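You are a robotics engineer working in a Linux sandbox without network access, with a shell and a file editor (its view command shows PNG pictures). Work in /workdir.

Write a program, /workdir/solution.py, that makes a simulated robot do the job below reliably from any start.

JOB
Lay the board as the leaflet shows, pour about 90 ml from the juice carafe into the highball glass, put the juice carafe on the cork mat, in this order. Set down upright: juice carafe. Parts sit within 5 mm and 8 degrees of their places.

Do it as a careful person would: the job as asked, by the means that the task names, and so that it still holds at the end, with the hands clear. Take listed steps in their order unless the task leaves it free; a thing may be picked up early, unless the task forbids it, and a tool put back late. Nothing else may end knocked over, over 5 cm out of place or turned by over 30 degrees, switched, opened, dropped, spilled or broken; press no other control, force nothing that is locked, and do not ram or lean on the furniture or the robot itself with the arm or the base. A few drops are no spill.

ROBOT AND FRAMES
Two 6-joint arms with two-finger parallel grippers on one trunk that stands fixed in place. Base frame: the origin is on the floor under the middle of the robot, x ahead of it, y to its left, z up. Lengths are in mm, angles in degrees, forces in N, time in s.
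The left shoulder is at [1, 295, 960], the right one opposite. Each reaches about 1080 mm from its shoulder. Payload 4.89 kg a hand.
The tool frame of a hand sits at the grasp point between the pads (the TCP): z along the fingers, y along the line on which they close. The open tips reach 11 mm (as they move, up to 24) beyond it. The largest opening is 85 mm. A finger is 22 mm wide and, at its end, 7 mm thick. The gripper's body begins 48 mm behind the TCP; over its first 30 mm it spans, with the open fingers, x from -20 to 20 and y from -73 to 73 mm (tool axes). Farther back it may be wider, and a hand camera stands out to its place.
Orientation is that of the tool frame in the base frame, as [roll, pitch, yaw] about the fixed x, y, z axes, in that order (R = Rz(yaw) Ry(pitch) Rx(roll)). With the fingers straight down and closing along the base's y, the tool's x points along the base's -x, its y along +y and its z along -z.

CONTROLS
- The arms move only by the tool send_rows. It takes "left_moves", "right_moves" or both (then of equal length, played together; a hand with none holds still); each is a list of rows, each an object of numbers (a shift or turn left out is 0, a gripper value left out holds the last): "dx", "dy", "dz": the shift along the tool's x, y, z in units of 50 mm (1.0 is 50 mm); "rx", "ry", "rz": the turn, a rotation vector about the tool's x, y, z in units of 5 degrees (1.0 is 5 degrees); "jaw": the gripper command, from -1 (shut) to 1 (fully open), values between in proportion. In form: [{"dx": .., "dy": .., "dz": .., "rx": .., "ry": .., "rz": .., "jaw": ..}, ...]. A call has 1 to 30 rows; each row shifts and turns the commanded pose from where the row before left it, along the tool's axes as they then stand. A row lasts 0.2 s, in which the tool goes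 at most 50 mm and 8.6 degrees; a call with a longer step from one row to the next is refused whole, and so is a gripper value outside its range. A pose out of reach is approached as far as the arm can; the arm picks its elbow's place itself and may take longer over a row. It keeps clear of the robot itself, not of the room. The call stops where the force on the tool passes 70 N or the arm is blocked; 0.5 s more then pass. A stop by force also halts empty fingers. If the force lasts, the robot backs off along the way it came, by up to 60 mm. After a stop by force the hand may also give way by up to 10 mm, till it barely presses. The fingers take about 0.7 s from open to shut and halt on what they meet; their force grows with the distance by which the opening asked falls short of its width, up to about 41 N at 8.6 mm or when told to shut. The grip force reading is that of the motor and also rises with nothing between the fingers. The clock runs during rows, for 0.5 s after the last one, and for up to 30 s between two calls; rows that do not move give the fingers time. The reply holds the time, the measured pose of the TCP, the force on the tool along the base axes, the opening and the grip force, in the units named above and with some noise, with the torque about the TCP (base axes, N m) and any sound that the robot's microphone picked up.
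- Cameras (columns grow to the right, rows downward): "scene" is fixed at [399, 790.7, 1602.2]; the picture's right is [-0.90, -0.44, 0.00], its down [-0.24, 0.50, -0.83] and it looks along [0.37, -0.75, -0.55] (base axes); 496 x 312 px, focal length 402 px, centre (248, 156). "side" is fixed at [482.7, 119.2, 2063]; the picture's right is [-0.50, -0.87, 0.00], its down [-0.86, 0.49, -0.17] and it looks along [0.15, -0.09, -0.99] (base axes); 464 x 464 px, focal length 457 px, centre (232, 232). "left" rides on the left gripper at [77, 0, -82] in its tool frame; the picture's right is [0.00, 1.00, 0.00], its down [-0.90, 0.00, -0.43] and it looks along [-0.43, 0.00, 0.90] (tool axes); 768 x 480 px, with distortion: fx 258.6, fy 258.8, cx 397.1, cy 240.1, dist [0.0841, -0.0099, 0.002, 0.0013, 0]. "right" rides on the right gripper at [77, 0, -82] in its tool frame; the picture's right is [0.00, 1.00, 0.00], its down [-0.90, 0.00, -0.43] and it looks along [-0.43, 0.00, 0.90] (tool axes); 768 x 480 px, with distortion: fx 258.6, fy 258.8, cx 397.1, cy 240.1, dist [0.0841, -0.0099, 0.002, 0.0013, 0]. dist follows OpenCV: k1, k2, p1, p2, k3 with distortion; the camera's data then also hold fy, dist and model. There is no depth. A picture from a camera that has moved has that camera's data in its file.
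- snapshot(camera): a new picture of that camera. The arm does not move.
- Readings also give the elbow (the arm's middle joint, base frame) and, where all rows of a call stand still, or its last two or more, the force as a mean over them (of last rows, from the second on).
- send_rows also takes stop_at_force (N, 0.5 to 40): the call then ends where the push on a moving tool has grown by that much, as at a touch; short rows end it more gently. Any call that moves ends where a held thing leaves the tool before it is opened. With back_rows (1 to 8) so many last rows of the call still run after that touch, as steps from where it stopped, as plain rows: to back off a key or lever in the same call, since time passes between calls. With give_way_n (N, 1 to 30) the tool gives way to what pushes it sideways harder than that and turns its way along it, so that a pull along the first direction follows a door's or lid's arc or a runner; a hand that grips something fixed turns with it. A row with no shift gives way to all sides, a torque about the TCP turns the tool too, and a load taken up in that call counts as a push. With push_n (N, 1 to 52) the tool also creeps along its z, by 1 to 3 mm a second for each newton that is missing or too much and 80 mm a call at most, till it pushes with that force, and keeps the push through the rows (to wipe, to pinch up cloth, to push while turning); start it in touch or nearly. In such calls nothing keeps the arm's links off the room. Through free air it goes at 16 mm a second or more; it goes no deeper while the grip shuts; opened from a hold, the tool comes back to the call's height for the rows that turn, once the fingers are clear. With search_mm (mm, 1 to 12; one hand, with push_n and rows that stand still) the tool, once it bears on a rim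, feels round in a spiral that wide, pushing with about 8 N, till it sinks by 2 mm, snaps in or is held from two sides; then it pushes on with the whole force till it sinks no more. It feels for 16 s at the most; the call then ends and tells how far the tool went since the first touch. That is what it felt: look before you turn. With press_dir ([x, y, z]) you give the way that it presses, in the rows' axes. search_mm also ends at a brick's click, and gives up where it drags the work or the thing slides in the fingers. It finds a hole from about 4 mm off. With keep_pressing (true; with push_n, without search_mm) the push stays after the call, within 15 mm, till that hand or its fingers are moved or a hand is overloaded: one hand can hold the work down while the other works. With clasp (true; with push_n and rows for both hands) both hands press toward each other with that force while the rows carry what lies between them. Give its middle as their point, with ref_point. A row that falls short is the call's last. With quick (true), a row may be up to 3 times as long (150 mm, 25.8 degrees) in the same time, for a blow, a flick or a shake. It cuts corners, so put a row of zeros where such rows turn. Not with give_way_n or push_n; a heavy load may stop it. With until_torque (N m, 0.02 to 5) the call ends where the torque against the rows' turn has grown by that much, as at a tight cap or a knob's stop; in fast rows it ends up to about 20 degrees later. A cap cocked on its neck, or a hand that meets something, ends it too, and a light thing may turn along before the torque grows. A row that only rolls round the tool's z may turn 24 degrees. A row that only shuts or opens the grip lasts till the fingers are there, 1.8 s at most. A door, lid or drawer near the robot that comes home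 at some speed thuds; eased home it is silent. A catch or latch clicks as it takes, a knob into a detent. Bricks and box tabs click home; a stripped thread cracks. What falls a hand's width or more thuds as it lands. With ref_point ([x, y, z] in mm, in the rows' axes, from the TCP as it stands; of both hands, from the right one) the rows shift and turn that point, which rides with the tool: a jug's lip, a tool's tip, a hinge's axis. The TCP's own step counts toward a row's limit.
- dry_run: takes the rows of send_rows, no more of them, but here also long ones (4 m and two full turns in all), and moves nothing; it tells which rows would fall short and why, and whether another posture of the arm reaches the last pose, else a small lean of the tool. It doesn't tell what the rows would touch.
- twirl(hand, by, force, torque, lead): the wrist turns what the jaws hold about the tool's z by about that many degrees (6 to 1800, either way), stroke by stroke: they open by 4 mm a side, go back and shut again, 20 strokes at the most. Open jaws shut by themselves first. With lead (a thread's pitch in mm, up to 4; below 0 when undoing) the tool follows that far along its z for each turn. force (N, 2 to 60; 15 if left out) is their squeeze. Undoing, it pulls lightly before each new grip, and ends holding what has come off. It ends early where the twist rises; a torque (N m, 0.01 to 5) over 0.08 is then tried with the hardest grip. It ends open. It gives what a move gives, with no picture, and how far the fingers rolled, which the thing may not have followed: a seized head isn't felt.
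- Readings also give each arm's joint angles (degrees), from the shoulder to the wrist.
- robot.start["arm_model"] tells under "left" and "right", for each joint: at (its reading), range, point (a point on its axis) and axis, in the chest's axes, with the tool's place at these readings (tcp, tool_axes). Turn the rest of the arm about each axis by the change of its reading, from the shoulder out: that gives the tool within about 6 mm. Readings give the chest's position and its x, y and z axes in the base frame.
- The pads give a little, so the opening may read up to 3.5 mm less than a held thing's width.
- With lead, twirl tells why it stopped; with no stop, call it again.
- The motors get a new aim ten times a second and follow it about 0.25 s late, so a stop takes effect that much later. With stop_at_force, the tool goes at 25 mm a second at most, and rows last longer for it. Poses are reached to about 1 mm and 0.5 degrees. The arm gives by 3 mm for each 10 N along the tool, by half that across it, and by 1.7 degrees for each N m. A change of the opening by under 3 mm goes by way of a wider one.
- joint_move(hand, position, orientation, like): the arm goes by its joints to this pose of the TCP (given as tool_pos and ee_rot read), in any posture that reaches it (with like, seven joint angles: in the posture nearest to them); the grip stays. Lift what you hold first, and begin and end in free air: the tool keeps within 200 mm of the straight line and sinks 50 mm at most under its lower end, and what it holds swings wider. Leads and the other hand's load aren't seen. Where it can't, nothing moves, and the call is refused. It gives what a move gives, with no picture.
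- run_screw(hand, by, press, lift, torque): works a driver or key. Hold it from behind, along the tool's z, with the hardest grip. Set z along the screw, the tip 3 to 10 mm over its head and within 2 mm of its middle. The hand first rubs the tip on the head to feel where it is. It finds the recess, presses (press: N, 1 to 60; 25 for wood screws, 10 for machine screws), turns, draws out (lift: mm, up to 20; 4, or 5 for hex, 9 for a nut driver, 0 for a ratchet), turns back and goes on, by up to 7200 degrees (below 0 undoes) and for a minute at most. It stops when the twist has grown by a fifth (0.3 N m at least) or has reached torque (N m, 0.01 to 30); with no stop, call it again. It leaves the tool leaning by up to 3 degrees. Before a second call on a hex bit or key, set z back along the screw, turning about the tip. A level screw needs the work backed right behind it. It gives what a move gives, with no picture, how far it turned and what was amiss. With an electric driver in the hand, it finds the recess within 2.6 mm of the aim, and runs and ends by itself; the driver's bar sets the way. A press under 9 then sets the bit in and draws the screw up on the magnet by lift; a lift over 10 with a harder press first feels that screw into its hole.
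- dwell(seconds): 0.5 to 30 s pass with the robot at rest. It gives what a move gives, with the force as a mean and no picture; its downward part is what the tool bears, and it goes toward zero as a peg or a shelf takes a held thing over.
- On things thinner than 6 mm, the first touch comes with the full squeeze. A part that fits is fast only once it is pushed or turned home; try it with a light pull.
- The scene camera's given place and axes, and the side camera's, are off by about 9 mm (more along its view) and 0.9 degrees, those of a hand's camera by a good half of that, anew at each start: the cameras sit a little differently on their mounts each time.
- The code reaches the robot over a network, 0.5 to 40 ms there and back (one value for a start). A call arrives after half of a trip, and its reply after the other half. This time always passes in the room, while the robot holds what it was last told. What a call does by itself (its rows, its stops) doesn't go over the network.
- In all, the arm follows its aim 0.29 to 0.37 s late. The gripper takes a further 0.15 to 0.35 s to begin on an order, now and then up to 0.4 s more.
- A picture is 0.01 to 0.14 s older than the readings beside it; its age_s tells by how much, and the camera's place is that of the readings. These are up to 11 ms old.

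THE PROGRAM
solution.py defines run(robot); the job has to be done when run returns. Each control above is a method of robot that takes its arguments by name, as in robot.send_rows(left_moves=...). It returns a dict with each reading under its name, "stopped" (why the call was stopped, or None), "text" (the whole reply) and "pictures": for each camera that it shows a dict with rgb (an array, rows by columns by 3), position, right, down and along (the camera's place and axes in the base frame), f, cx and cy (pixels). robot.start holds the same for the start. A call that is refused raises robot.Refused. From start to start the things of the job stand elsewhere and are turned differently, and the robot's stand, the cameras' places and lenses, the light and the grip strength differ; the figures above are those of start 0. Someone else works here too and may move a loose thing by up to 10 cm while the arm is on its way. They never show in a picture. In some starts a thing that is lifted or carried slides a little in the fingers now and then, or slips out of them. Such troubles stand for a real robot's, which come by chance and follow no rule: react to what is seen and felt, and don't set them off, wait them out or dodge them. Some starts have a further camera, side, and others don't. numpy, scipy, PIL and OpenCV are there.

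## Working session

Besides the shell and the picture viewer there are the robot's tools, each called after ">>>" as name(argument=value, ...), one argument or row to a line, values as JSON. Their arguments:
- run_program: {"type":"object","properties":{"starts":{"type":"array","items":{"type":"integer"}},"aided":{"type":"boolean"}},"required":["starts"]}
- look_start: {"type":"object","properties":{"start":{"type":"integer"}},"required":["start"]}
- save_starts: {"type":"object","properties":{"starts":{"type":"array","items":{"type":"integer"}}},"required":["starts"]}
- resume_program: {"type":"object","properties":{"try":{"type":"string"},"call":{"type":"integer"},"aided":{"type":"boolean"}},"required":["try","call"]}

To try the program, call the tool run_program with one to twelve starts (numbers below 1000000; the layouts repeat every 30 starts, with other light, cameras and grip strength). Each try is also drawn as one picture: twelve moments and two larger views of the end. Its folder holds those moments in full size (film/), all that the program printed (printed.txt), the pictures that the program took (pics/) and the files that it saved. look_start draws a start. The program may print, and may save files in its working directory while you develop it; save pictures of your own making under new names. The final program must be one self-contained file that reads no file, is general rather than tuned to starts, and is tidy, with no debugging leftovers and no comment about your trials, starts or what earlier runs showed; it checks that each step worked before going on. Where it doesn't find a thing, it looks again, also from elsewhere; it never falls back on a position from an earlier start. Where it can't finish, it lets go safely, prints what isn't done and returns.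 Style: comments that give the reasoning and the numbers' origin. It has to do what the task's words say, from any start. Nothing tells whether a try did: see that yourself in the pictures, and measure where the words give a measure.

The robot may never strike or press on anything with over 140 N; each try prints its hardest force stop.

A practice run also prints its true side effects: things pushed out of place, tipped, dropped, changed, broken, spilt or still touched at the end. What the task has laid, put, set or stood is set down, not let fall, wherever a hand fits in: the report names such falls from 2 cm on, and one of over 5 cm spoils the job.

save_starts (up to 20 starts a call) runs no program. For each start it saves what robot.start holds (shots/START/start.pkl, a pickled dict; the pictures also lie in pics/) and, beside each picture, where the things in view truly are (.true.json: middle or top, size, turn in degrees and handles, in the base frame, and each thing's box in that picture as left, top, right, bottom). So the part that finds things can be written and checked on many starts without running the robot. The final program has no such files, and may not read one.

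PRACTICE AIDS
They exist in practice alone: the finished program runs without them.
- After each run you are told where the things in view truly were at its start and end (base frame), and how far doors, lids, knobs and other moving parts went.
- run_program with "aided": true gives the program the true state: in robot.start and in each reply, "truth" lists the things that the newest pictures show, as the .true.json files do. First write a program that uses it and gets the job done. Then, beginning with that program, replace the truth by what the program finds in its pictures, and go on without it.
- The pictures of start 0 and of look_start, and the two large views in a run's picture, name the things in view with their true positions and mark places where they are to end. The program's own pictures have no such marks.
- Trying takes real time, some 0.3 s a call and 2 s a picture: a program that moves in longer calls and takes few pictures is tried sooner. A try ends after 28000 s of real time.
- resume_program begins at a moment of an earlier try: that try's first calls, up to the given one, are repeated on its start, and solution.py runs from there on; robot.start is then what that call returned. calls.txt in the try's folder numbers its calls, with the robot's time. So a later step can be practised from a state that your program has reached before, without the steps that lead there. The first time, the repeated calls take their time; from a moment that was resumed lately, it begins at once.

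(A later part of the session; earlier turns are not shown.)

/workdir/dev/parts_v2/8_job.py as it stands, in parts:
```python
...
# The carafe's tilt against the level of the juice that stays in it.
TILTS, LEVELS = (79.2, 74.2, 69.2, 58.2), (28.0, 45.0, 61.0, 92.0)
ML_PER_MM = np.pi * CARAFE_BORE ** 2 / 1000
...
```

```bash
cd /workdir; cat dev/parts/7*
```

```text
# ---------------------------------------------------------------- choosing a grip

# width: what the fingers read on the thing; before, squeeze, after: the openings asked on the way
# in, to hold (about 5 N for each mm short) and to let go; height: where the pads take it; below:
# how far under that they may reach; lift: what takes it clear of the board, the pan or a rim;
# roll: how it is set aside. An upturned wedge falls on its side once it is rolled by 45 degrees.
Hold = namedtuple("Hold", "width before squeeze after height below lift tilts roll", defaults=[0])
HOLDS = {
    "glass": Hold(58.8, 85, 0, 76, 123, 20, 40, (0, -15, 15, -30, 30, -45, 45)),
    "carafe": Hold(57.8, 85, 0, 78, 112, 22, 40, (0, -38, 38)),
    "ramekin": Hold(50.8, 70, 0, 62, 22, 14, 40, (0, -15, 15, -30, 30, -45, 45)),
    "cup": Hold(53.5, 68, 0, 64, 34, 8, 10, (0, -15, 15, -30, 30, -45, 45)),
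    "cube": Hold(27.9, 48, 23, 33, 20, 9, 42, (0, -10, 15, 30, 42, -38, -50, -58)),
    "wedge": Hold(21.9, 38, 16.5, 32, 28.5, 8.5, 40, (0, -15, 15, -30, 30, -40, 40)),
    "lying wedge": Hold(55.0, 66, 52.8, 65, 2.0, 1.5, 55, (0, -12, 12), WEDGE_LYING),
    "upturned wedge": Hold(56.5, 70, 52.8, 68, 0, 12, 45, (-28, 28, -40, 40, -52, 52), 100),
    "straw": Hold(7.6, 22, 3, 16, 0, 6.5, 40, (0, -10, 10, -20, 20)),
    "lying straw": Hold(7.6, 24, 3, 16, 0, 3.2, 40, (0, -8, 8)),
}
SHUT = Hold(0, 0, 0, 0, 0, 0, 0, (0, -18, 18, -35, 35, -50, 50))       # for pushing with the fingertips
STAND_OFF = 70.0                 # from here the camera sees the thing past the fingertips
CAMERA_ON_TOOL = (77.0, 0.0, -82.0)
TIGHT = 2.0                      # a plan that costs more is worth a detour
Grip = namedtuple("Grip", "hold pose cost")     # the tool's pose in the thing's frame
Plan = namedtuple("Plan", "cost hand grip symmetry goal")


def posture(kind, pose):
    """The name of the hold that suits a thing in this pose."""
    if kind == "straw" and abs(pose[2, 3] - COUNTER - STRAW_ON_REST) > 0.5:
        return "lying straw"
    if kind == "wedge" and pose[2, 2] < 0.7:
        return "lying wedge" if pose[2, 2] > -0.7 else "upturned wedge"
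    return kind


def pinch(hold, tilt):
    """The tool over a point that its pads are to take, tilted about the line they close on."""
    off_middle = np.clip(tilt / 8, -4, 4) * (hold.below < 10)      # toward the pads' lower corner
    depth = (hold.below - (PAD_HALF - abs(off_middle)) * sin(abs(tilt))) / cos(tilt)
    return leaning((tilt, 0), 0) @ shift(-off_middle, 0, depth - tip_reach(hold.width))


@lru_cache(maxsize=None)
def grips_of(name):
    hold = HOLDS[name]
    if name == "carafe":
        # Held by the pads alone it swings when it is tipped, so it goes in until its rim meets the
        # fingers' links, 26 mm behind the TCP. No pad may lie on the spout.
        return [Grip(hold, placed(0, 0, ROUND[name][1] - 26 / cos(tilt), yaw + back) @ leaning((tilt, 0), 0),
                     (yaw / 120) ** 2)
                for yaw, back, tilt in product((0, -30, 30, -58, 58), (0, 180), hold.tilts)]
    if name.endswith("straw"):  # off its middle, the knuckles pass the glass more easily
        ends = (-52, 52, -76, 76) if name == "lying straw" else ()
        frames = [(shift(x), abs(x) / 100) for x in (0, -14, 14, -28, 28, *ends)]
    elif name == "lying wedge":     # by its two tips; askew only as a last resort, since it may slip
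        ways = ((0, 3, 0), (0, 8, 0.6), (-9, 4, 0.7), (9, 4, 0.7), (-18, 5, 3), (18, 5, 3))
        frames = [(turn("x", WEDGE_LYING) @ turn("z", askew) @ placed(askew / 16, y, hold.height, yaw), cost)
                  for askew, y, cost in ways for yaw in (90, -90)]
    elif name == "upturned wedge":  # by its tips too
        frames = [(turn("x", 180) @ turn("z", 90), 0)]
    elif name == "wedge":       # higher up if the fingertips must keep over the board
        frames = [(shift(z=hold.height + z), z / 4) for z in (0, 4)]
    elif name == "cube":        # off its middle if it stands against something
        frames = [(shift(x, 0, hold.height), abs(x) / 12) for x in (0, -6, 6)]
    else:
        frames = [(shift(z=hold.height), 0)]
    return [Grip(hold, frame @ pinch(hold, tilt), cost + 0.3 * (tilt / max(hold.tilts)) ** 2)
            for frame, cost in frames for tilt in hold.tilts]


def symmetries(name):
    """The turns by which a hold may go round its thing, each with its cost."""
    if name == "straw":
        return [(turn("z", yaw) @ turn("x", roll), 1 - cos(roll))
                for yaw in (0, 180) for roll in range(-36, 37, 6)]
    if name == "cube":          # ice is slippery: the shutting pads turn it square to themselves
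        return [(turn("z", yaw + askew), (askew / 32) ** 2)
                for yaw in range(0, 360, 90) for askew in range(-32, 33, 8)]
    step = 360 if name in ("carafe", "lying wedge") else 15 if name in ROUND else 180
    return [(turn("z", yaw), 0.0) for yaw in range(0, 360, step)]


def backed(pose, distance=STAND_OFF):
    return pose @ shift(z=-distance)


def cheapest(plans, count):
    return sorted(plans, key=lambda plan: plan[0])[:count]


def supports(thing, others):
    return [each for each in others
            if each.kind in ("board", "mat") and ground(thing.surface().mean(0), [each]) > COUNTER]


class Planner:
    """Chooses hand and grip. A destination is a function of both that lists (cost, goal)."""

    def __init__(self, room):
        self.room, self.misses = room, Counter()
        self.within_both = np.mean(list(room.arms.base.values()), 0)[:2] + (500, 0)    # arms' easy reach

    def in_and_out(self, hand, tools, opening, lift, near, things):
        """The cost of coming to each tool pose along the fingers, and of rising from it."""
        tools = np.reshape(tools, (-1, 4, 4))
        costs = self.room.crowding(hand, tools, opening, None, near, things)
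        fits = costs < np.inf
        passed = ([backed(tools[fits], back) for back in (15, 35, STAND_OFF)]
                  + [raised(tools[fits], part * lift) for part in (0.5, 1)])
        on_way = self.room.crowding(hand, passed, opening, None, near, things)
        costs[fits] = np.maximum(costs[fits], on_way.reshape(len(passed), -1).max(0))
        return costs

    def reaching(self, hand, thing, pose, tools, hold):
        """The cost of taking the thing from a pose, with the tool at each of these."""
        there, others = Thing(thing.kind, pose), self.room.besides(thing)
        under = supports(there, others)
        costs = self.in_and_out(hand, tools, hold.before, hold.lift, [there, *under], [there, *others])
        # Nothing else may be between the fingers when they shut.
        shut = self.room.crowding(hand, tools, hold.width, None, under, others)
        return np.where(shut < np.inf, costs, np.inf)

    def takes(self, thing, pose):
        """All ways to take the thing from a pose, as plans without a goal."""
        name = posture(thing.kind, pose)
        ways = list(product(grips_of(name), symmetries(name)))
        tools = [pose @ symmetry @ grip.pose for grip, (symmetry, _) in ways]
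        # One miss may be chance; a grip that has missed again gives way to others.
        return [Plan(cost + grip.cost + askew + max(self.misses[id(grip)] - 1, 0), hand, grip, symmetry, None)
                for hand in HANDS for cost, (grip, (symmetry, askew))
                in zip(self.reaching(hand, thing, pose, tools, HOLDS[name]), ways) if cost < np.inf]

    def onto(self, thing, goals, near=()):
        """The destination that sets the thing down at any one of the goals."""
        def destination(hand, grip):
            costs = self.in_and_out(hand, np.array(goals) @ grip.pose, grip.hold.after, grip.hold.lift,
                                    near, self.room.besides(thing))
            return [(cost, goal) for cost, goal in zip(costs, goals) if cost < np.inf]
        return destination

    def direct(self, thing, pose, destination, known=None):
        """The best plan for one hand to take the thing from this pose to the destination."""
        known, plans, others = {} if known is None else known, [], self.room.besides(thing)
        for plan in self.takes(thing, pose):
            key, yaw = (plan.hand, id(plan.grip)), yaw_of(pose @ plan.symmetry)
            if key not in known:
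                known[key] = [(cost, goal, yaw_of(goal)) for cost, goal in destination(plan.hand, plan.grip)]
            options = [(plan.cost + cost + abs(wrapped(there - yaw)) / 900, goal)
                       for cost, goal, there in known[key]]
            plans += [plan._replace(cost=cost, goal=goal) for cost, goal in cheapest(options, 2)]

        def hidden(plan):       # the part of the thing that the camera could not see on the way in
            eye = apply(backed(pose @ plan.symmetry @ plan.grip.pose), CAMERA_ON_TOOL)
            points = apply(raised(pose, 3), SURFACE[thing.kind])
            return np.any([each.hides(points, eye) for each in others], 0).mean()

        for _, plan in cheapest([(plan.cost + hidden(plan), plan) for plan in cheapest(plans, 40)], 12):
            load, hold = Thing(thing.kind, pose, np.linalg.inv(plan.grip.pose)), plan.grip.hold
            ends = [raised(end @ plan.grip.pose, hold.lift) for end in (pose @ plan.symmetry, plan.goal)]
            if self.room.route(plan.hand, *ends, hold.width, load, others, alone=True):
                return plan
        return None

    def free_spots(self, thing, attitude, toward, count, yaws=range(0, 360, 30)):
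        """Poses on bare counter, in roomy spots near a point, where the thing could wait."""
        spots, bare = self.room.bare
        space = np.min([bare] + [each.distance(spots) for each in self.room.besides(thing)], 0)
        space -= min(length(SURFACE[thing.kind][:, :2]).max(), 45)
        worth = np.where(space > 22, np.minimum(space, 70) - length(spots[:, :2] - toward) / 4, -np.inf)
        poses = []
        for _ in range(count):
            spot = spots[worth.argmax()]
            if worth.max() > -np.inf and ground(spot, self.room.things) == COUNTER:
                poses += [placed(*spot, yaw) @ resting(thing.kind, attitude) for yaw in yaws]
            worth[length(spots - spot) < 110] = -np.inf

        def fits(pose):         # the straw is longer than the spot is wide
            points = apply(pose, SURFACE[thing.kind])
            return (bare[length(points[:, None, :2] - spots[:, :2]).argmin(1)].min() > 20 and
                    min(each.distance(points).min() for each in self.room.besides(thing)) > 15)
        return [pose for pose in poses if fits(pose)]

    def waiting_spots(self, thing, destination):
        """Poses before the robot from which the thing could go on, each with that cost."""
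        attitude = turn("z", -yaw_of(thing.pose)) @ spin(turn_of(thing.pose))
        spots = self.free_spots(thing, attitude, self.within_both, 4)
        known, distinct = {}, SYMMETRY.get(thing.kind, 30)
        onward = [(self.direct(thing, spot, destination, known), spot)
                  for spot in spots if (yaw_of(spot) + 1) % 360 < distinct]
        return [(plan.cost, spot) for plan, spot in onward if plan]

    def halfway(self, thing, spots):
        """The best plan that leaves the thing at one of the waiting spots; its cost is the whole way's."""
        def destination(hand, grip):
            turns = [turn("z", yaw) for yaw in range(0, 360, SYMMETRY.get(thing.kind, 30))]
            goals = [(onward, spot @ each) for onward, spot in spots for each in turns]
            costs = self.in_and_out(hand, [goal @ grip.pose for _, goal in goals], grip.hold.after,
                                    grip.hold.lift, (), self.room.besides(thing))
            return [(cost + onward, goal) for cost, (onward, goal) in zip(costs, goals) if cost < np.inf]
        return self.direct(thing, thing.pose, destination)

    def nudges(self, thing):
        """Ways to push a small thing 40 mm into the open with shut fingers: (cost, hand, from, to)."""
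        points, others, options = thing.surface(), self.room.besides(thing), []
        under = supports(thing, others)
        height = max(points[:, 2].max() - 16, points[:, 2].min() + 2.5)
        tips = np.array([turn("z", yaw) @ pinch(SHUT, tilt)
                         for yaw, tilt in product(range(0, 360, 45), SHUT.tilts)])
        for heading in range(0, 360, 30):
            frame = placed(*points.mean(0)[:2], height, yaw_of(thing.pose) + heading)
            way, behind = frame[:3, 0], apply(np.linalg.inv(frame), points)[:, 0].min() - 20
            gaps = [min(each.distance(points + far * way).min() for each in others if each not in under)
                    for far in (15, 30, 45)]
            starts, ends = frame @ shift(behind) @ tips, frame @ shift(behind + 50) @ tips
            for hand in HANDS if min(gaps) > 2 else ():
                costs = (self.in_and_out(hand, starts, 0, 0, [thing, *under], [thing, *others])
                         + self.in_and_out(hand, ends, 0, 0, under, others) + 40 / gaps[-1])
                options += [(cost, hand, *tools) for cost, *tools in zip(costs, starts, ends) if cost < np.inf]
        return options

    def probes(self, point, vessel):
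        """Ways to reach a point inside a vessel with shut fingers: (cost, hand, pose)."""
        tools = [placed(*point, yaw) @ pinch(SHUT, tilt)
                 for yaw, tilt in product(range(0, 360, 30), (0, -12, 12))]
        costs = {hand: self.in_and_out(hand, tools, 0, 0, [vessel], self.room.things) for hand in HANDS}
        return [(cost, hand, tool) for hand in HANDS for cost, tool in zip(costs[hand], tools) if cost < np.inf]

    def out_of_the_way(self, neighbour, hindrance):
        """The plan that moves a neighbour, unturned, to where it adds least to a cost.

        The cup goes only 38 mm, since it is to stay within 50 mm of its place."""
        here, others, options = neighbour.pose, self.room.besides(neighbour), []
        if neighbour.kind == "cup":
            spots = [shift(*aside) @ here for aside in ring(38, 0, 16)]
        else:
            spots = self.free_spots(neighbour, spin(turn_of(here)), self.within_both, 5, yaws=(0,))
        for spot in spots:
            neighbour.pose = spot
            gap = min(each.distance(neighbour.surface()).min() for each in others)
            if gap > 6:
                options.append((hindrance() + 6 / gap, spot))
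        neighbour.pose = here
        plans = []
        for (rest, spot), plan in product(cheapest(options, 4), cheapest(self.takes(neighbour, here), 30)):
            plans += [plan._replace(cost=plan.cost + cost + rest, goal=goal) for cost, goal
                      in self.onto(neighbour, [spot @ plan.symmetry])(plan.hand, plan.grip)]
        return min(plans, key=lambda plan: plan.cost, default=None)
```

```bash
cd /workdir; cat dev/pics.py; ls runs/042_start361/pics | grep png | tr '\n' ' '; echo; ls runs/042_start366/pics | grep png | tr '\n' ' '; cat runs/042_start366/printed.txt
```

```text
import sys,glob,json,cv2,numpy as np
# pics.py START FROM TO [scale] : pictures of an unaided try, by call number
d=sorted(glob.glob('/workdir/runs/*_start'+sys.argv[1]))[-1]; F=[f for f in sorted(glob.glob(d+'/pics/*.png')) if '/000_' not in f]
C=[int(l.split()[0]) for l in open(d+'/calls.txt') if 'snapshot' in l]; assert len(C)==len(F),(len(C),len(F))
ims=[]; crop=len(sys.argv)>4
for n,f in zip(C,F):
    if int(sys.argv[2])<=n<=int(sys.argv[3]):
        im=cv2.imread(f); im=im[40:400,270:530].copy() if crop else cv2.resize(im,None,fx=.45,fy=.45,interpolation=cv2.INTER_AREA); cv2.putText(im,str(n),(4,18),0,.6,(0,255,0),2); ims.append(im)
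k=6 if crop else 4
while len(ims)%k: ims.append(0*ims[0])
cv2.imwrite('/workdir/v/show.png',np.vstack([np.hstack(ims[i:i+k]) for i in range(0,len(ims),k)]))
000_left.png 000_right.png 000_scene.png 000_side.png 005_left.png 009_left.png 012_left.png 016_left.png 020_left.png 023_left.png 028_right.png 032_right.png 036_right.png 040_right.png 043_right.png 047_right.png 053_left.png 063_left.png 068_left.png 072_left.png 077_left.png 088_left.png 092_left.png 097_left.png 103_left.png 112_left.png 117_left.png 121_left.png 126_left.png 135_left.png 140_left.png 144_left.png 148_left.png 158_left.png 162_left.png 166_left.png 171_left.png 180_left.png 184_left.png 189_left.png 194_right.png 203_right.png 208_right.png 212_right.png 217_right.png 226_right.png 231_right.png 235_right.png 239_left.png 243_left.png 246_left.png 251_right.png 260_right.png 264_right.png 268_right.png 273_right.png 277_right.png 281_right.png 292_right.png 296_right.png 300_right.png 304_right.png 307_right.png 313_right.png 318_left.png 327_left.png 331_left.png 335_left.png 340_left.png 344_left.png 354_left.png 358_left.png 362_left.png 365_left.png 368_left.png 371_left.png 374_left.png 379_left.png 383_left.png 387_left.png 390_left.png 393_left.png 396_left.png 
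000_left.png 000_right.png 000_scene.png 000_side.png 005_left.png 009_left.png 012_left.png 016_left.png 020_left.png 024_left.png 029_right.png 033_right.png 036_right.png 040_right.png 044_right.png 048_right.png 055_left.png 066_left.png 073_left.png 078_right.png 088_right.png 092_right.png 097_right.png 103_left.png 113_left.png 117_left.png 122_left.png 126_left.png 135_left.png 140_left.png 144_left.png 150_right.png 159_right.png 164_right.png 168_right.png 174_left.png 183_left.png 187_left.png 191_left.png 196_left.png 208_left.png 211_left.png 214_left.png 218_left.png 227_left.png 241_right.png 244_right.png 248_right.png 253_right.png 257_right.png 261_right.png 266_right.png 271_right.png 281_right.png 284_right.png 287_right.png 291_right.png 300_right.png 304_right.png 308_right.png 312_right.png 321_right.png 325_right.png 329_right.png 332_right.png 336_right.png 339_right.png 344_right.png 353_right.png 357_right.png 361_right.png 365_right.png 369_right.png 380_right.png 384_right.png 388_right.png 391_right.png 396_right.png 400_right.png 403_right.png 406_right.png 409_right.png Once more: the left arm stopped on its way: stopped in row 10 (left hand): the held thing left the tool; the commanded pose is now the measured one.
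Once more: the glass did not show where it had been.
Once more: the fingers shut to 0 mm, which is not the ramekin.
Poured 93 ml.
All steps are done.
```

```bash
cd /workdir; python3 dev/pics.py 361 224 276 crop; cp v/show.png v/show_a.png; python3 dev/pics.py 366 40 70; cp v/show.png v/show_b.png;  python3 dev/pics.py 366 236 262; cp v/show.png v/show_c.png; python3 -c "
import cv2,numpy as np
a,b=[cv2.imread('/workdir/v/show_%s.png'%k) for k in 'bc']; cv2.imwrite('/workdir/v/show_b.png',np.vstack([a,b]))"
```

```text
(no output)
```

View /workdir/v/show_a.png

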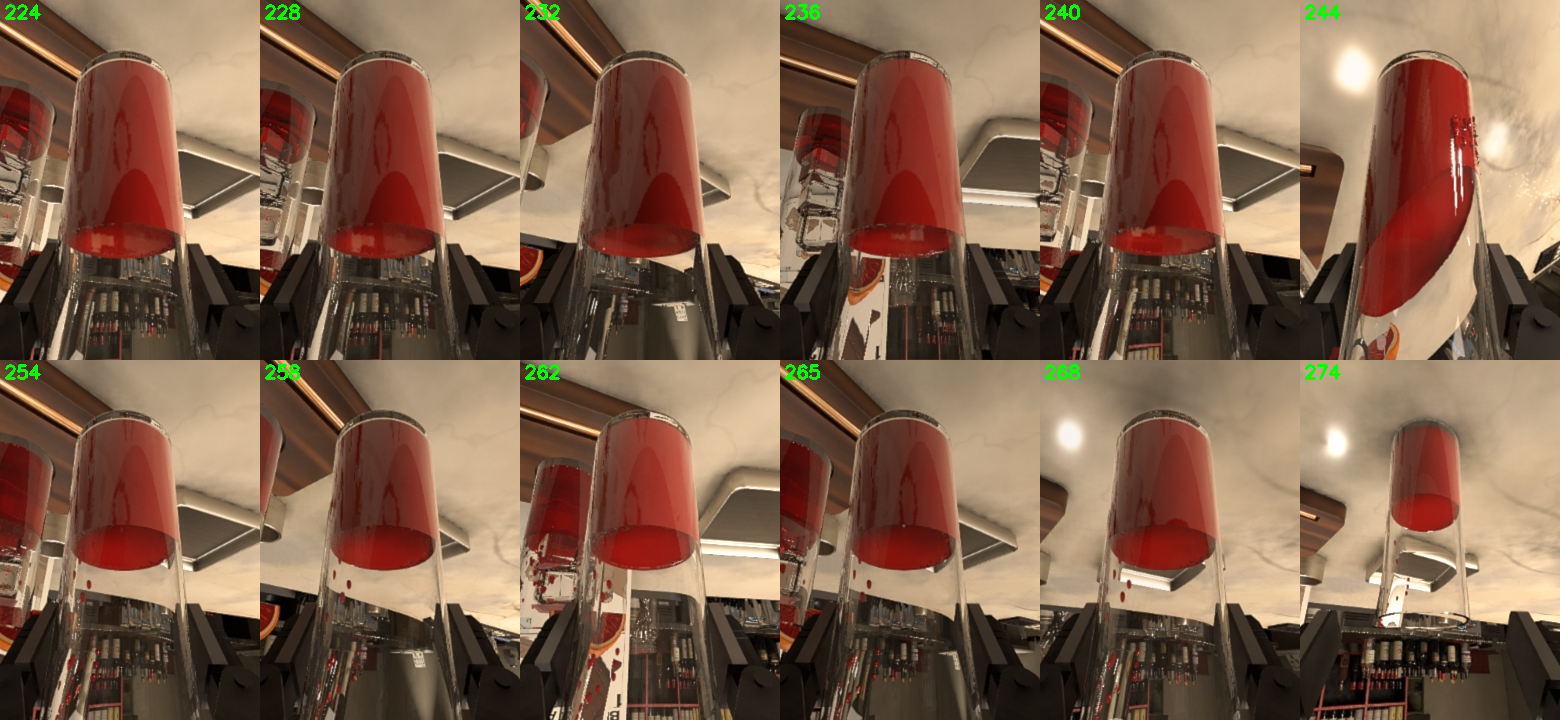

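View /workdir/v/show_b.png

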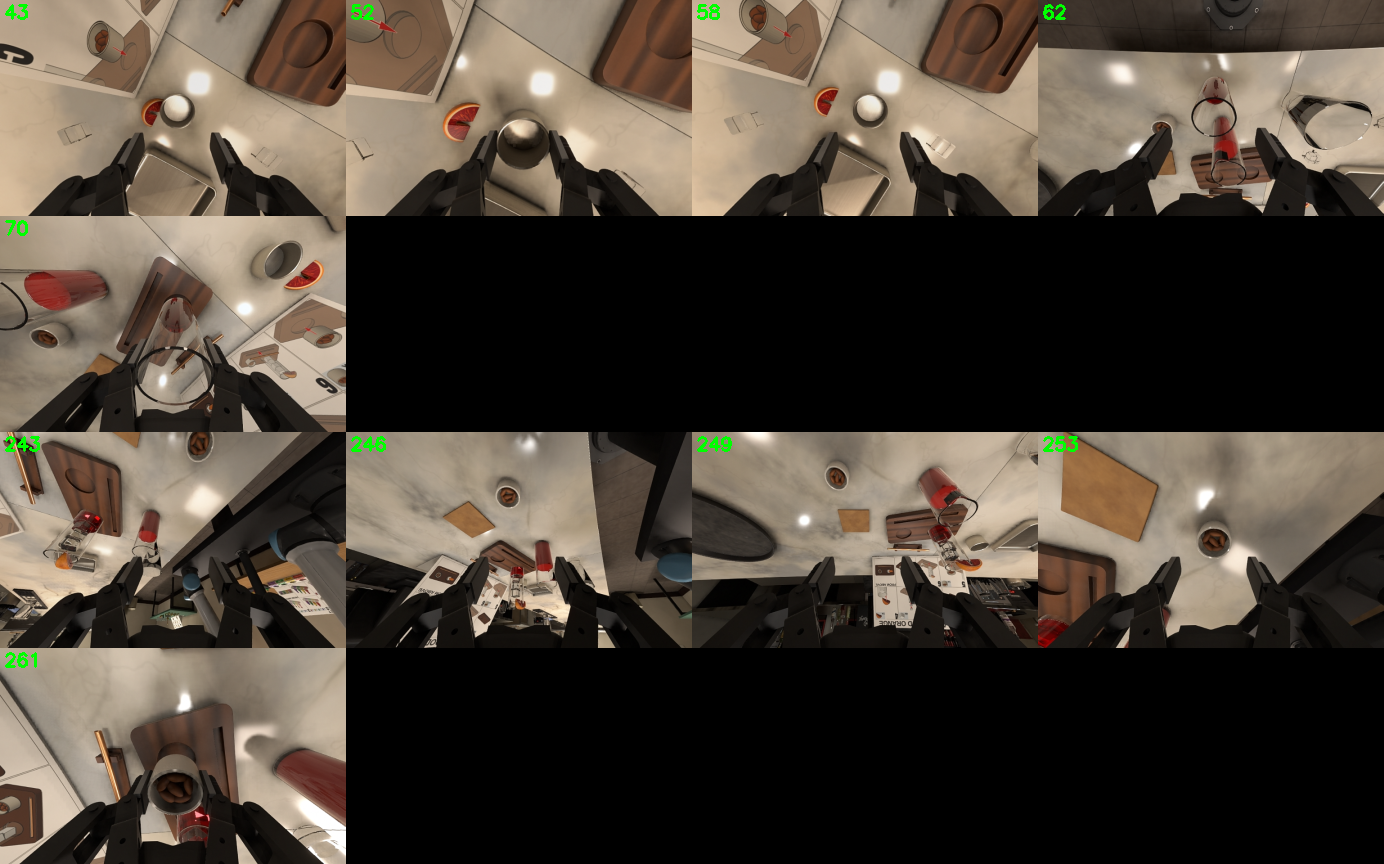

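```bash
cd /workdir; sed -i 's/TILTS, LEVELS = (79.2, 74.2, 69.2, 58.2)/TILTS, LEVELS = (79.4, 74.4, 69.4, 58.4)/' dev/parts/8_job.py; dev/build.sh; cat /tmp/sw.py; cat dev/t_inhand2.py; cat dev/logtail.py; cat dev/lib.py
```

```text
2254 solution.py
exec(open('/workdir/dev/lib.py').read())
L=readlog(rundir(int(sys.argv[1])))
last=None
for e in L[1:]:
    if e['call']=='print': print('  >>',e['text']); continue
    if e['call']=='snapshot':
        for h,H in (e.get('held') or {}).items():
            if not H or H[0]!='carafe': continue
            P=tool_of(last,h); T=[t for t in e['truth'] if KINDS.get(t['name'])==H[0]]
            if not T: continue
            t=T[0]; c=apply(np.linalg.inv(P),t['centre']); B=P@H[1]
            print(e['n'],e['where'][-3][:5],'g%.0f w%.1f'%(last[h+'_gripper_force'],last[h+'_width']),'c',c.round().astype(int),'bel',apply(H[1],72.5*UP).round().astype(int),'tilt',t['tilt'],'bel %.0f'%np.degrees(np.arccos(min(B[2,2],1))),'az%d'%lean_and_yaw(np.linalg.inv(H[1]))[1],'dyaw%d'%wrapped(t['yaw']-90-yaw_of(B)))
    elif 'left_width' in e: last=e
import os; os.environ['OPENBLAS_NUM_THREADS']='1'
exec(open('/workdir/dev/lib.py').read())
def one(d):
    G=Log(d); out=[]; ims=[]
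    for v in G.views:
        M=META[v]; H=(M['held'] or {}).get(M['name'])
        if not H or H[0]!='carafe' or 'pour' not in M['where']: continue
        P=M['tool']; t=[t for t in M['truth'] if t['name']=='juice carafe'][0]
        if not out: first=H[1]
        if length(apply(np.linalg.inv(P),t['centre'])-apply(first,72.5*UP))>1.8: continue
        moved=in_fingers('carafe',P,HOLDS['carafe'].height*UP); B=P@first
        s=fit('carafe',B,[v.of_load()],(),(1.2,.6,.25),moved,marks_in_hand); s0=fit('carafe',B,[v.of_load()],(),(.05,),moved,marks_in_hand)
        sl=between(B,s.pose); out.append('%.1f/%.1f/%.2f+%.2f'%(turn_of(sl)[1],apply(sl,102*UP)[2]-102,s0.score,s.score-s0.score))
        if len(out)==2:
            im=np.uint8(np.clip(bgr(v)/np.exp(v.camera.white[::-1])*190,0,255))
            for f,pts,_ in marks_in_hand('carafe',apply(np.linalg.inv(B),v.eye())):
                for q in v.pixels(apply(B,pts.mean(1))): cv2.circle(im,tuple(q.round().astype(int).tolist()),0,(0,255,0),-1)
            ims.append(im[:,270:530])
    return d[-10:]+' '+' '.join(out),ims
R=pmap(one,[rundir(s,r) for r,s in eval(sys.argv[1])])
for r,_ in R: print(r)
cv2.imwrite('v/show.png',cv2.resize(np.hstack([i for _,I in R for i in I][:4]),None,fx=1.5,fy=1.5,interpolation=cv2.INTER_CUBIC))


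# ======== development only: log of pictures, readings and truth
import pickle as _pickle, time as _time, traceback as _tb
class _Spy:
    def __init__(s, robot):
        s._r = robot; s.start = robot.start; s.Refused = robot.Refused; s.log = []; s.last = robot.start; s.n = 0; s.over = False
        s._keep('start', {}, robot.start)
    def _keep(s, name, kw, r):
        e = {k: v for k, v in r.items() if k not in ('pictures', 'text')}
        e['call'] = name; e['n'] = s.n; e['cpu'] = _time.process_time(); s.n += 1
        e['kw'] = {k: (len(v) if k.endswith('moves') else v) for k, v in kw.items()}
        e['rows'] = {k: v for k, v in kw.items() if k.endswith('moves')}
        if JOBS: e['aim'] = dict(JOBS[0].arms.aim)
        if JOBS and name == 'snapshot':
            e['belief'] = [(t.kind, t.pose, t.in_hand) for t in JOBS[0].things]
            e['held'] = {h: t and (t.kind, t.in_hand) for h, t in JOBS[0].held.items()}
        e['where'] = [f.name for f in _tb.extract_stack()[:-2] if 'solution' in f.filename or f.filename.startswith('<')]
        e['pictures'] = {c: dict(p, rgb=cv2.imencode('.png', p['rgb'])[1]) for c, p in (r.get('pictures') or {}).items() if name in ('start', 'snapshot')}
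        s.log.append(e); s.last = r
    def __getattr__(s, name):
        def call(**kw):
            if s.over: raise KeyboardInterrupt
            r = DROP(s, name, kw) or getattr(s._r, name)(**kw); s._keep(name, kw, r); s.over |= r.get('time', 0) > 1500; return r
        return call
JOBS = []
DROP = lambda *a: None
_init = Room.__init__
def _init2(s, *a): _init(s, *a); JOBS.append(s)
Room.__init__ = _init2
_print = print
def print(*a):
    SPY.log.append(dict(call='print', n=SPY.n - 1, text=' '.join(map(str, a)), kw={}, where=[]))
    SPY.over |= sum(e['call'] == 'print' for e in SPY.log) > 18
    if not SPY.log[-1]['text'].endswith(': drop.'): _print('[%d]' % (SPY.n - 1), SPY.log[-1]['text'].replace('Once more: the ', '').replace(' where it had been', '')[:100])
_run = run
AFTER = lambda: None
def run(robot):
    global SPY
    SPY = spy = _Spy(robot); t = _time.time()
    try: _run(spy); AFTER()
    except KeyboardInterrupt: pass
    finally:
        _pickle.dump(spy.log, open('log.pkl', 'wb'))
        _print('real %.0f cpu %.0f sim %.0f calls %d' % (_time.time() - t, _time.process_time(), [e['time'] for e in spy.log if 'time' in e][-1], spy.n))
import glob,sys,pickle,time,os
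sys.path.insert(0,'/workdir/dev')
for _f in sorted(glob.glob('/workdir/dev/parts/*.py')): exec(compile(open(_f).read(),_f,'exec'))
np.set_printoptions(suppress=True,precision=2,linewidth=180)
from mont import mont
from truth import truth
KINDS={'serving board':'board','highball glass':'glass','large ice cube':'cube','notched orange wedge':'wedge','almond ramekin':'ramekin','copper straw':'straw','juice carafe':'carafe','cork mat':'mat','ice pan':'pan','rocks glass':'tumbler','garnish cup':'cup','straw rest':'rest','drink leaflet':'leaflet'}
def start(s): return pickle.load(open(f'/workdir/shots/{s}/start.pkl','rb'))
def tool_of(d,h):
    T=shift(*d[h+'_tool_pos']); T[:3,:3]=Rotation.from_euler('xyz',d[h+'_ee_rot'],degrees=True).as_matrix(); return T
def true_pose(t):
    k=KINDS.get(t['name']); c=np.array(t.get('centre',t.get('top')),float); yaw=t['yaw']
    if k=='mat': return placed(c[0],c[1],945,yaw)
    if k=='straw': return placed(*c,yaw)
    if k=='wedge': return placed(*c,yaw)@turn('x',-69 if t['tilt']>50 else 0)@shift(z=-15.5)
    if k=='leaflet': return placed(c[0],c[1],945,yaw+90)@shift(-98.6)
    if k=='carafe': yaw-=90
    return placed(c[0],c[1],t['foot_top_z'][0],yaw)
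def true_things(T): return [Thing(KINDS[t['name']],true_pose(t)) for t in T if t['name'] in KINDS and not (t['name']=='cork mat' and 'top' not in t)]
def rundir(s,run=None): return sorted(glob.glob('/workdir/runs/%s_start%d'%('*' if run is None else '%03d'%run,s)))[-1]
def readlog(d):
    L=pickle.load(open(d+'/log.pkl','rb'))
    return L
def dec(p): return dict(p,rgb=cv2.imdecode(p['rgb'],1))
class Log:
    def __init__(s,d,cal=True):
        s.dir=d; s.L=L=readlog(d); st=L[0]
        s.cams={n:Camera(dec(p),tool_of(st,n) if n in HANDS else None) for n,p in st['pictures'].items()}
        s.first=[View(s.cams[n],dec(p)) for n,p in st['pictures'].items()]
        a=work_area(s.first); s.area=a[np.minimum(length(a-[60,420,960]),length(a-[60,-420,960]))<REACH]
        s.views=[]; last=st; s.things=[]
        for e in L[1:]:
            if e['call']!='snapshot': last=e if 'left_width' in e else last; continue
            n,p=list(e['pictures'].items())[0]
            H=(e.get('held') or {}).get(n); load=H and Thing(H[0],None,H[1])
            v=View(s.cams[n],dec(p),tool_of(last,n) if n in HANDS else None,last.get(n+'_width',85.),load); s.views.append(v); META[v]=dict(name=n,read=last,truth=e.get('truth',[]),where=e['where'],n=e['n'],note=e.get('note'),held=e.get('held'),belief=[Thing(*b) for b in e.get('belief',[])],tool=tool_of(last,n) if n in HANDS else None)
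        s.by={META[v]['n']:v for v in s.views}
        s.survey=[]
        for v in s.views:
            if 'sweep' not in META[v]['where']: break
            s.survey.append(v)
        for T in [st.get('truth',[])]+[META[v]['truth'] for v in s.survey]:
            for t in true_things(T):
                if not any(o.kind==t.kind and apart(o.pose,t.pose)<10 for o in s.things): s.things.append(t)
        for h in HANDS:
            if any(v.camera is s.cams[h] for v in s.survey): s.cams[h].balance([v.rgb for v in s.survey if v.camera is s.cams[h]])
        s.flip=False
        if cal:
            f=d+'/cal.pkl'
            if not os.path.exists(f):
                r=calibrate(s.survey,s.area); pickle.dump(({h:s.cams[h].error for h in HANDS},r),open(f,'wb'))
            m,s.res=pickle.load(open(f,'rb'))
            for h in HANDS: s.cams[h].error=m[h]
            for t in s.things:
                if t.kind=='wedge' and t.pose[2,2]<.9:
                    c=apply(t.pose,(0,0,15.5)); alt=shift(*c)@turn('z',180)@shift(*-c)@t.pose
                    if fit('wedge',alt,s.survey,(),(.3,)).score>fit('wedge',t.pose,s.survey,(),(.3,)).score: t.pose=alt; s.flip=True
import weakref
META=weakref.WeakKeyDictionary()
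def bgr(v): return v.rgb[:,:,::-1].copy()
def err(kind,pose,true):
    d=pose[:3,3]-true[:3,3]; a=wrapped(yaw_of(pose)-yaw_of(true),180 if kind=='wedge' and true[2,2]>.9 else SYMMETRY[kind]) if kind in SYMMETRY else 0
    return np.r_[d,a]
SURV=(60,61,62,63,64,65,66,67,71,73,76,81)
def pmap(f,xs):
    import multiprocessing as mp
    cv2.setNumThreads(0)
    with mp.get_context('fork').Pool(2,maxtasksperchild=1) as p: return p.map(f,xs,1)

def overlay(v,kind,poses,size=240,mm=110):
    c=apply(poses[0],SURFACE[kind].mean(0)); px=v.pixels(c); k=size/mm*length(v.eye()-c)/258*(v.local(c)[2]/length(v.eye()-c))
    im=cv2.warpAffine(np.uint8(np.clip(bgr(v)/np.exp(v.camera.white[::-1])*190,0,255)),np.array([[k,0,size/2-k*px[0]],[0,k,size/2-k*px[1]]]),(size,size),flags=cv2.INTER_CUBIC)
    for P,col in zip(poses,((0,200,0),(255,0,0),(0,0,255))):
        for f,pts,_ in marks_of(kind,apply(np.linalg.inv(P),v.eye())):
            if f=='edge':
                for q in (v.pixels(apply(P,pts.mean(1)))-px)*k+size/2: cv2.circle(im,tuple(q.round().astype(int).tolist()),1,col,-1)
    return im
def nearest(views,kind,pose,n=2):
    S=apply(pose,SURFACE[kind]); return sorted([v for v in views if v.at(v.free,S).mean()>.6],key=lambda v:length(v.eye()-S.mean(0)))[:n]
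def layout(s): return [Thing(k,p.copy()) for k,p in pickle.load(open('/workdir/dev/layouts.pkl','rb'))[s%30]]
def planview(things,size=330):
    im=np.full((size*750//1150,size,3),255,np.uint8); k=size/1150
    for t in things:
        for part in PARTS[t.kind]:
            P=apply(t.pose,part); q=np.int32(np.c_[(600-P[:,1])*k,(1150-P[:,0])*k]*8)
            cv2.polylines(im,[cv2.convexHull(q)],True,{'wedge':(0,120,255),'cube':(255,0,0),'straw':(0,0,200),'carafe':(200,0,200),'glass':(0,160,0)}.get(t.kind,(70,70,70)),1,cv2.LINE_AA,3)
    return im
def checks(G):
    """(view, role, believed thing, true pose, others) for each confirming picture of a log"""
    lastheld=None; seenkeys=[]
    for v in G.views:
        M=META[v]; W=M['where']; B=M['belief']; H=(M['held'] or {}).get(M['name']); P=M['tool']
        if H: lastheld=H[0]
        loose=[t for t in B if t.in_hand is None]; ahead=apply(P,(0,0,75)); out=[]
        near=lambda T:min(T,key=lambda t:length(apply(t.pose,(0,0,HOLDS[t.kind].height if t.kind in HOLDS else 0))-ahead)) if T else None
        if W[-2]=='pick': out.append(('pick',near([t for t in loose if t.kind in HOLDS])))
        if W[-2] in('put','set_aside'): out.append(('after',near([t for t in loose if t.kind==('glass' if lastheld=='cube' and W[-2]=='put' else lastheld)])))
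        if H and W[-3]=='carry_over' and W[-4] in('put','pour'): out.append(('base-'+H[0],near([t for t in loose if t.kind==({'cube':'glass','wedge':'glass','carafe':'mat'}.get(H[0],'board') if W[-4]=='put' else 'board')])))
        for role,t in out:
            T=[q for q in true_things(M['truth']) if t and q.kind==t.kind]
            if not T or any(r==role and steps_between(P,Q,(10,5))<1 and k==len(B) for r,Q,k in seenkeys): continue
            seenkeys.append((role,P,len(B)))
            tp=min(T,key=lambda q:apart(q.pose,t.pose)).pose
            if t.kind=='wedge' and tp[2,2]<.9:
                c=apply(tp,(0,0,15.5)); alt=shift(*c)@turn('z',180)@shift(*-c)@tp
                if G.flip: tp=alt
            yield v,role,t,tp,[o for o in loose if o is not t]

def synthetic(seed):
    """a layout mixed from the known ones; returns things and the start whose robot stand it uses"""
    rng=np.random.default_rng(seed); A=pickle.load(open('/workdir/dev/layouts.pkl','rb'))
    def frame(s): m=[p for k,p in A[s] if k=='mat'][0]; return placed(*m[:2,3],0,45*(s==16))
    s0=int(rng.integers(30)); F=frame(s0)
    def dense(t):
        if t.kind in BLOCKS: return np.vstack([apply(t.pose@f,np.array(list(product(np.linspace(-.5,.5,2+int(sz[0]//8)),np.linspace(-.5,.5,2+int(sz[1]//8)),(0,.3,1))))*sz) for sz,f in BLOCKS[t.kind][:1 if t.kind=='leaflet' else 9]])
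        return t.surface()
    while True:
        T=[Thing(k,p.copy()) for k,p in A[s0] if k in('mat','tumbler')]
        for grp in (('leaflet',),('board',),('straw','rest'),('cup','wedge'),('pan',),('carafe',),('glass',),('ramekin',))+(('cube',),)*4:
            for _ in range(60):
                s=int(rng.integers(30)); N=[Thing(k,F@np.linalg.inv(frame(s))@p) for k,p in A[s] if k in grp]
                if grp==('cube',): N=[N[rng.integers(4)]]
                c=N[0].pose[:3,3]*[1,1,0]; k=grp[0]
                J=shift(*c+np.r_[rng.uniform(-1,1,2)*(8 if k=='leaflet' else 22),0])@turn('z',rng.uniform(-1,1)*{'leaflet':2,'board':18,'straw':12}.get(k,180)+180*(k=='board' and rng.random()<.3))@shift(*-c)
                for t in N: t.pose=J@t.pose
                if k=='cube':
                    pan=[t for t in T if t.kind=='pan'][0]; N[0].pose[2,3]=945+4*(np.abs(pan.local(N[0].pose[:3,3])[:2]).max()<75)
                if all(o.distance(dense(t)).min()>1.5 and t.distance(dense(o)).min()>1.5 and (apart(o.pose,t.pose)>28 or o.kind=='pan' and k=='cube') and not (o.kind in('pan','tumbler') and k!='cube' and apart(o.pose,t.pose)<72) for t in N for o in T): T+=N; break
            else: break
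        else: return T,s0
```

>>> run_program(
  starts=[361,364],
  aided=true,
)

```text
start 361: the program ran to its end; ended at 590 s after 300 calls; force stops 0; side effects: none; picture: runs/043_start361/film.png
truly, at the start (base frame, mm): serving board middle [713.0, 92.0, 956.0], turned -101.0 degrees; highball glass middle [542.0, -187.0, 1017.0], turned 90.0 degrees; large ice cube middle [982.0, 288.0, 959.0], turned -131.0 degrees; large ice cube middle [561.0, 357.0, 959.0], turned -172.0 degrees; large ice cube middle [737.0, 261.0, 959.0], turned 86.0 degrees; large ice cube middle [570.0, 270.0, 959.0], turned 127.0 degrees; notched orange wedge middle [851.0, 170.0, 983.0], turned -102.0 degrees; almond ramekin middle [589.0, -398.0, 962.0], turned 164.0 degrees; copper straw middle [865.0, -31.0, 965.0], turned -85.0 degrees; juice carafe middle [741.0, -95.0, 1018.0], turned -41.0 degrees; cork mat top [720.0, -260.0, 950.0], turned -90.0 degrees; rocks glass middle [510.0, 110.0, 1002.0], turned -79.0 degrees
truly, at the end (base frame, mm): serving board middle [713.0, 92.0, 956.0], turned -101.0 degrees; highball glass middle [739.0, 139.0, 1032.0], turned 139.0 degrees; large ice cube middle [740.0, 141.0, 1070.0], turned -175.0 degrees; large ice cube middle [742.0, 134.0, 1014.0], turned 138.0 degrees; large ice cube middle [739.0, 139.0, 1042.0], turned 78.0 degrees; large ice cube middle [738.0, 144.0, 986.0], turned 93.0 degrees; notched orange wedge middle [743.0, 165.0, 1103.0], turned -102.0 degrees; almond ramekin middle [717.0, 28.0, 977.0], turned 92.0 degrees; copper straw middle [670.0, 102.0, 964.0], turned -101.0 degrees; juice carafe middle [718.0, -261.0, 1023.0], turned 85.0 degrees; cork mat top [720.0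, -260.0, 950.0], turned -90.0 degrees
[209] straw did not show.
[267] Poured 97 ml.
[288] carafe did not show.
[300] All steps are done.
real 610 cpu 131 sim 590 calls 301

start 364: the program ran to its end; ended at 630 s after 307 calls; force stops 0; side effects: none; picture: runs/043_start364/film.png
truly, at the start (base frame, mm): serving board middle [727.0, 25.0, 956.0], turned -168.0 degrees; highball glass middle [475.0, -174.0, 1017.0], turned 15.0 degrees; large ice cube middle [707.0, 177.0, 959.0], turned -125.0 degrees; large ice cube middle [849.0, 248.0, 959.0], turned 92.0 degrees; large ice cube middle [719.0, 236.0, 959.0], turned -23.0 degrees; large ice cube middle [608.0, 313.0, 959.0], turned -47.0 degrees; notched orange wedge middle [833.0, 159.0, 951.0], turned -111.0 degrees; almond ramekin middle [634.0, -154.0, 962.0], turned -177.0 degrees; copper straw middle [890.0, 30.0, 965.0], turned -90.0 degrees; juice carafe middle [757.0, -122.0, 1018.0], turned 71.0 degrees; cork mat top [720.0, -260.0, 950.0], turned -90.0 degrees; rocks glass middle [510.0, 110.0, 1002.0], turned -79.0 degrees
truly, at the end (base frame, mm): serving board middle [727.0, 25.0, 956.0], turned -168.0 degrees; highball glass middle [780.0, 19.0, 1032.0], turned 27.0 degrees; large ice cube middle [782.0, 19.0, 1014.0], turned -155.0 degrees; large ice cube middle [782.0, 18.0, 1070.0], turned 117.0 degrees; large ice cube middle [781.0, 18.0, 1042.0], turned -65.0 degrees; large ice cube middle [777.0, 22.0, 986.0], turned -65.0 degrees; notched orange wedge middle [807.0, 25.0, 1103.0], turned -170.0 degrees; almond ramekin middle [669.0, -4.0, 977.0], turned 164.0 degrees; copper straw middle [715.0, 70.0, 964.0], turned 12.0 degrees; juice carafe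 middle [721.0, -256.0, 1023.0], turned -36.0 degrees; cork mat top [720.0, -260.0, 950.0], turned -90.0 degrees
[208] straw did not show.
[284] Poured 93 ml.
[307] All steps are done.
real 641 cpu 135 sim 630 calls 308
```

```bash
cd /workdir; python3 /tmp/sw.py 361; python3 /tmp/sw.py 364; python3 dev/t_inhand2.py "[(43,361),(43,364),(41,351),(41,355),(41,75),(41,357),(41,263),(41,133),(41,344)]"
```

```text
  >> Once more: the straw did not show where it had been.
233 carry g39 w58.6 c [25  0 30] bel [24  0 31] tilt 1 bel 0 az58 dyaw-5
237 gauge g38 w58.6 c [25  1 30] bel [23  0 29] tilt 1 bel 0 az58 dyaw-5
241 gauge g38 w58.0 c [25  0 29] bel [23  0 29] tilt 1 bel 0 az58 dyaw-5
245 gauge g38 w58.0 c [25  0 30] bel [23  0 29] tilt 1 bel 0 az58 dyaw-5
249 pour g37 w58.0 c [25  0 29] bel [23  0 29] tilt 53 bel 52 az58 dyaw-3
259 gauge g37 w57.4 c [25  0 30] bel [23  0 29] tilt 1 bel 0 az58 dyaw-5
263 gauge g37 w57.4 c [25  1 29] bel [23  0 29] tilt 0 bel 0 az58 dyaw-5
267 gauge g36 w57.4 c [25  0 30] bel [23  0 29] tilt 1 bel 0 az58 dyaw-5
  >> Poured 97 ml.
270 carry g36 w57.4 c [25  0 31] bel [23  0 30] tilt 1 bel 0 az58 dyaw-5
274 lower g36 w57.4 c [25  1 30] bel [23  0 29] tilt 1 bel 0 az58 dyaw-5
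  >> Once more: the carafe did not show where it had been.
  >> All steps are done.
  >> Once more: the straw did not show where it had been.
250 carry g38 w56.6 c [27  0 31] bel [24  0 31] tilt 1 bel 0 az29 dyaw-5
254 gauge g38 w56.6 c [27  0 31] bel [25  0 32] tilt 1 bel 0 az29 dyaw-5
258 gauge g38 w56.6 c [27  0 32] bel [25  0 32] tilt 1 bel 0 az29 dyaw-5
262 gauge g39 w56.6 c [27  0 32] bel [25  0 33] tilt 1 bel 0 az29 dyaw-5
266 pour g38 w56.6 c [27  0 32] bel [25  0 32] tilt 53 bel 52 az29 dyaw-3
276 gauge g39 w56.6 c [27  0 32] bel [25  0 32] tilt 1 bel 0 az29 dyaw-5
280 gauge g38 w56.6 c [27  1 32] bel [25  0 32] tilt 1 bel 0 az29 dyaw-6
284 gauge g38 w56.6 c [26  1 32] bel [25  0 33] tilt 1 bel 0 az29 dyaw-5
  >> Poured 93 ml.
287 carry g38 w56.6 c [27  0 32] bel [25  0 31] tilt 1 bel 0 az29 dyaw-5
291 lower g38 w56.6 c [27  0 32] bel [24  0 31] tilt 1 bel 0 az29 dyaw-5
  >> All steps are done.
3_start361 0.7/2.2/0.21+0.22 0.9/2.4/0.20+0.23 1.0/2.6/0.11+0.22 0.9/2.3/0.22+0.24 1.0/2.2/0.14+0.21
3_start364 1.8/0.0/0.16+0.22 1.2/-0.2/0.21+0.22 2.0/0.8/0.30+0.12
1_start351 0.7/0.0/0.34+0.12 0.7/-0.2/0.31+0.13 0.9/0.0/0.34+0.13
1_start355 -0.2/-0.6/0.40+0.03 -0.2/-0.6/0.40+0.03 0.4/-0.4/0.32+0.04 -0.2/-0.6/0.44+0.04 0.4/-0.0/0.37+0.00 0.0/-0.6/0.36+0.05 0.2/-0.6/0.31+0.05 -0.2/-0.6/0.39+0.05
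41_start75 0.7/-0.6/0.25+0.09 0.7/-0.6/0.29+0.13 0.7/-0.6/0.25+0.09 0.7/-0.6/0.27+0.18 0.6/-0.6/0.26+0.08
1_start357 2.3/2.7/0.12+0.26 2.3/2.7/0.12+0.24 1.9/2.0/0.18+0.16 1.3/1.8/0.22+0.18
1_start263 1.5/1.0/0.32+0.09 1.5/1.0/0.33+0.08 1.9/1.5/0.38+0.10 2.0/1.7/0.29+0.09 1.9/1.2/0.37+0.13 2.0/1.4/0.31+0.08
1_start133 0.8/2.4/0.25+0.18 0.8/2.4/0.25+0.19 0.4/1.8/0.29+0.17 0.8/2.1/0.27+0.15 0.4/1.8/0.27+0.21
1_start344 1.2/1.3/0.30+0.09 0.9/1.1/0.32+0.07 1.1/1.2/0.34+0.05 0.9/1.1/0.37+0.05 0.9/0.8/0.34+0.03 -3.0/-1.0/0.14+0.28 -0.4/0.1/0.35+0.06 -0.4/0.1/0.35+0.06 0.2/1.1/0.33+0.02 -0.9/-0.5/0.31+0.05 -0.2/0.8/0.34+0.08 -0.4/0.7/0.35+0.05 0.3/1.1/0.35+0.00 -0.8/-0.5/0.31+0.04
```

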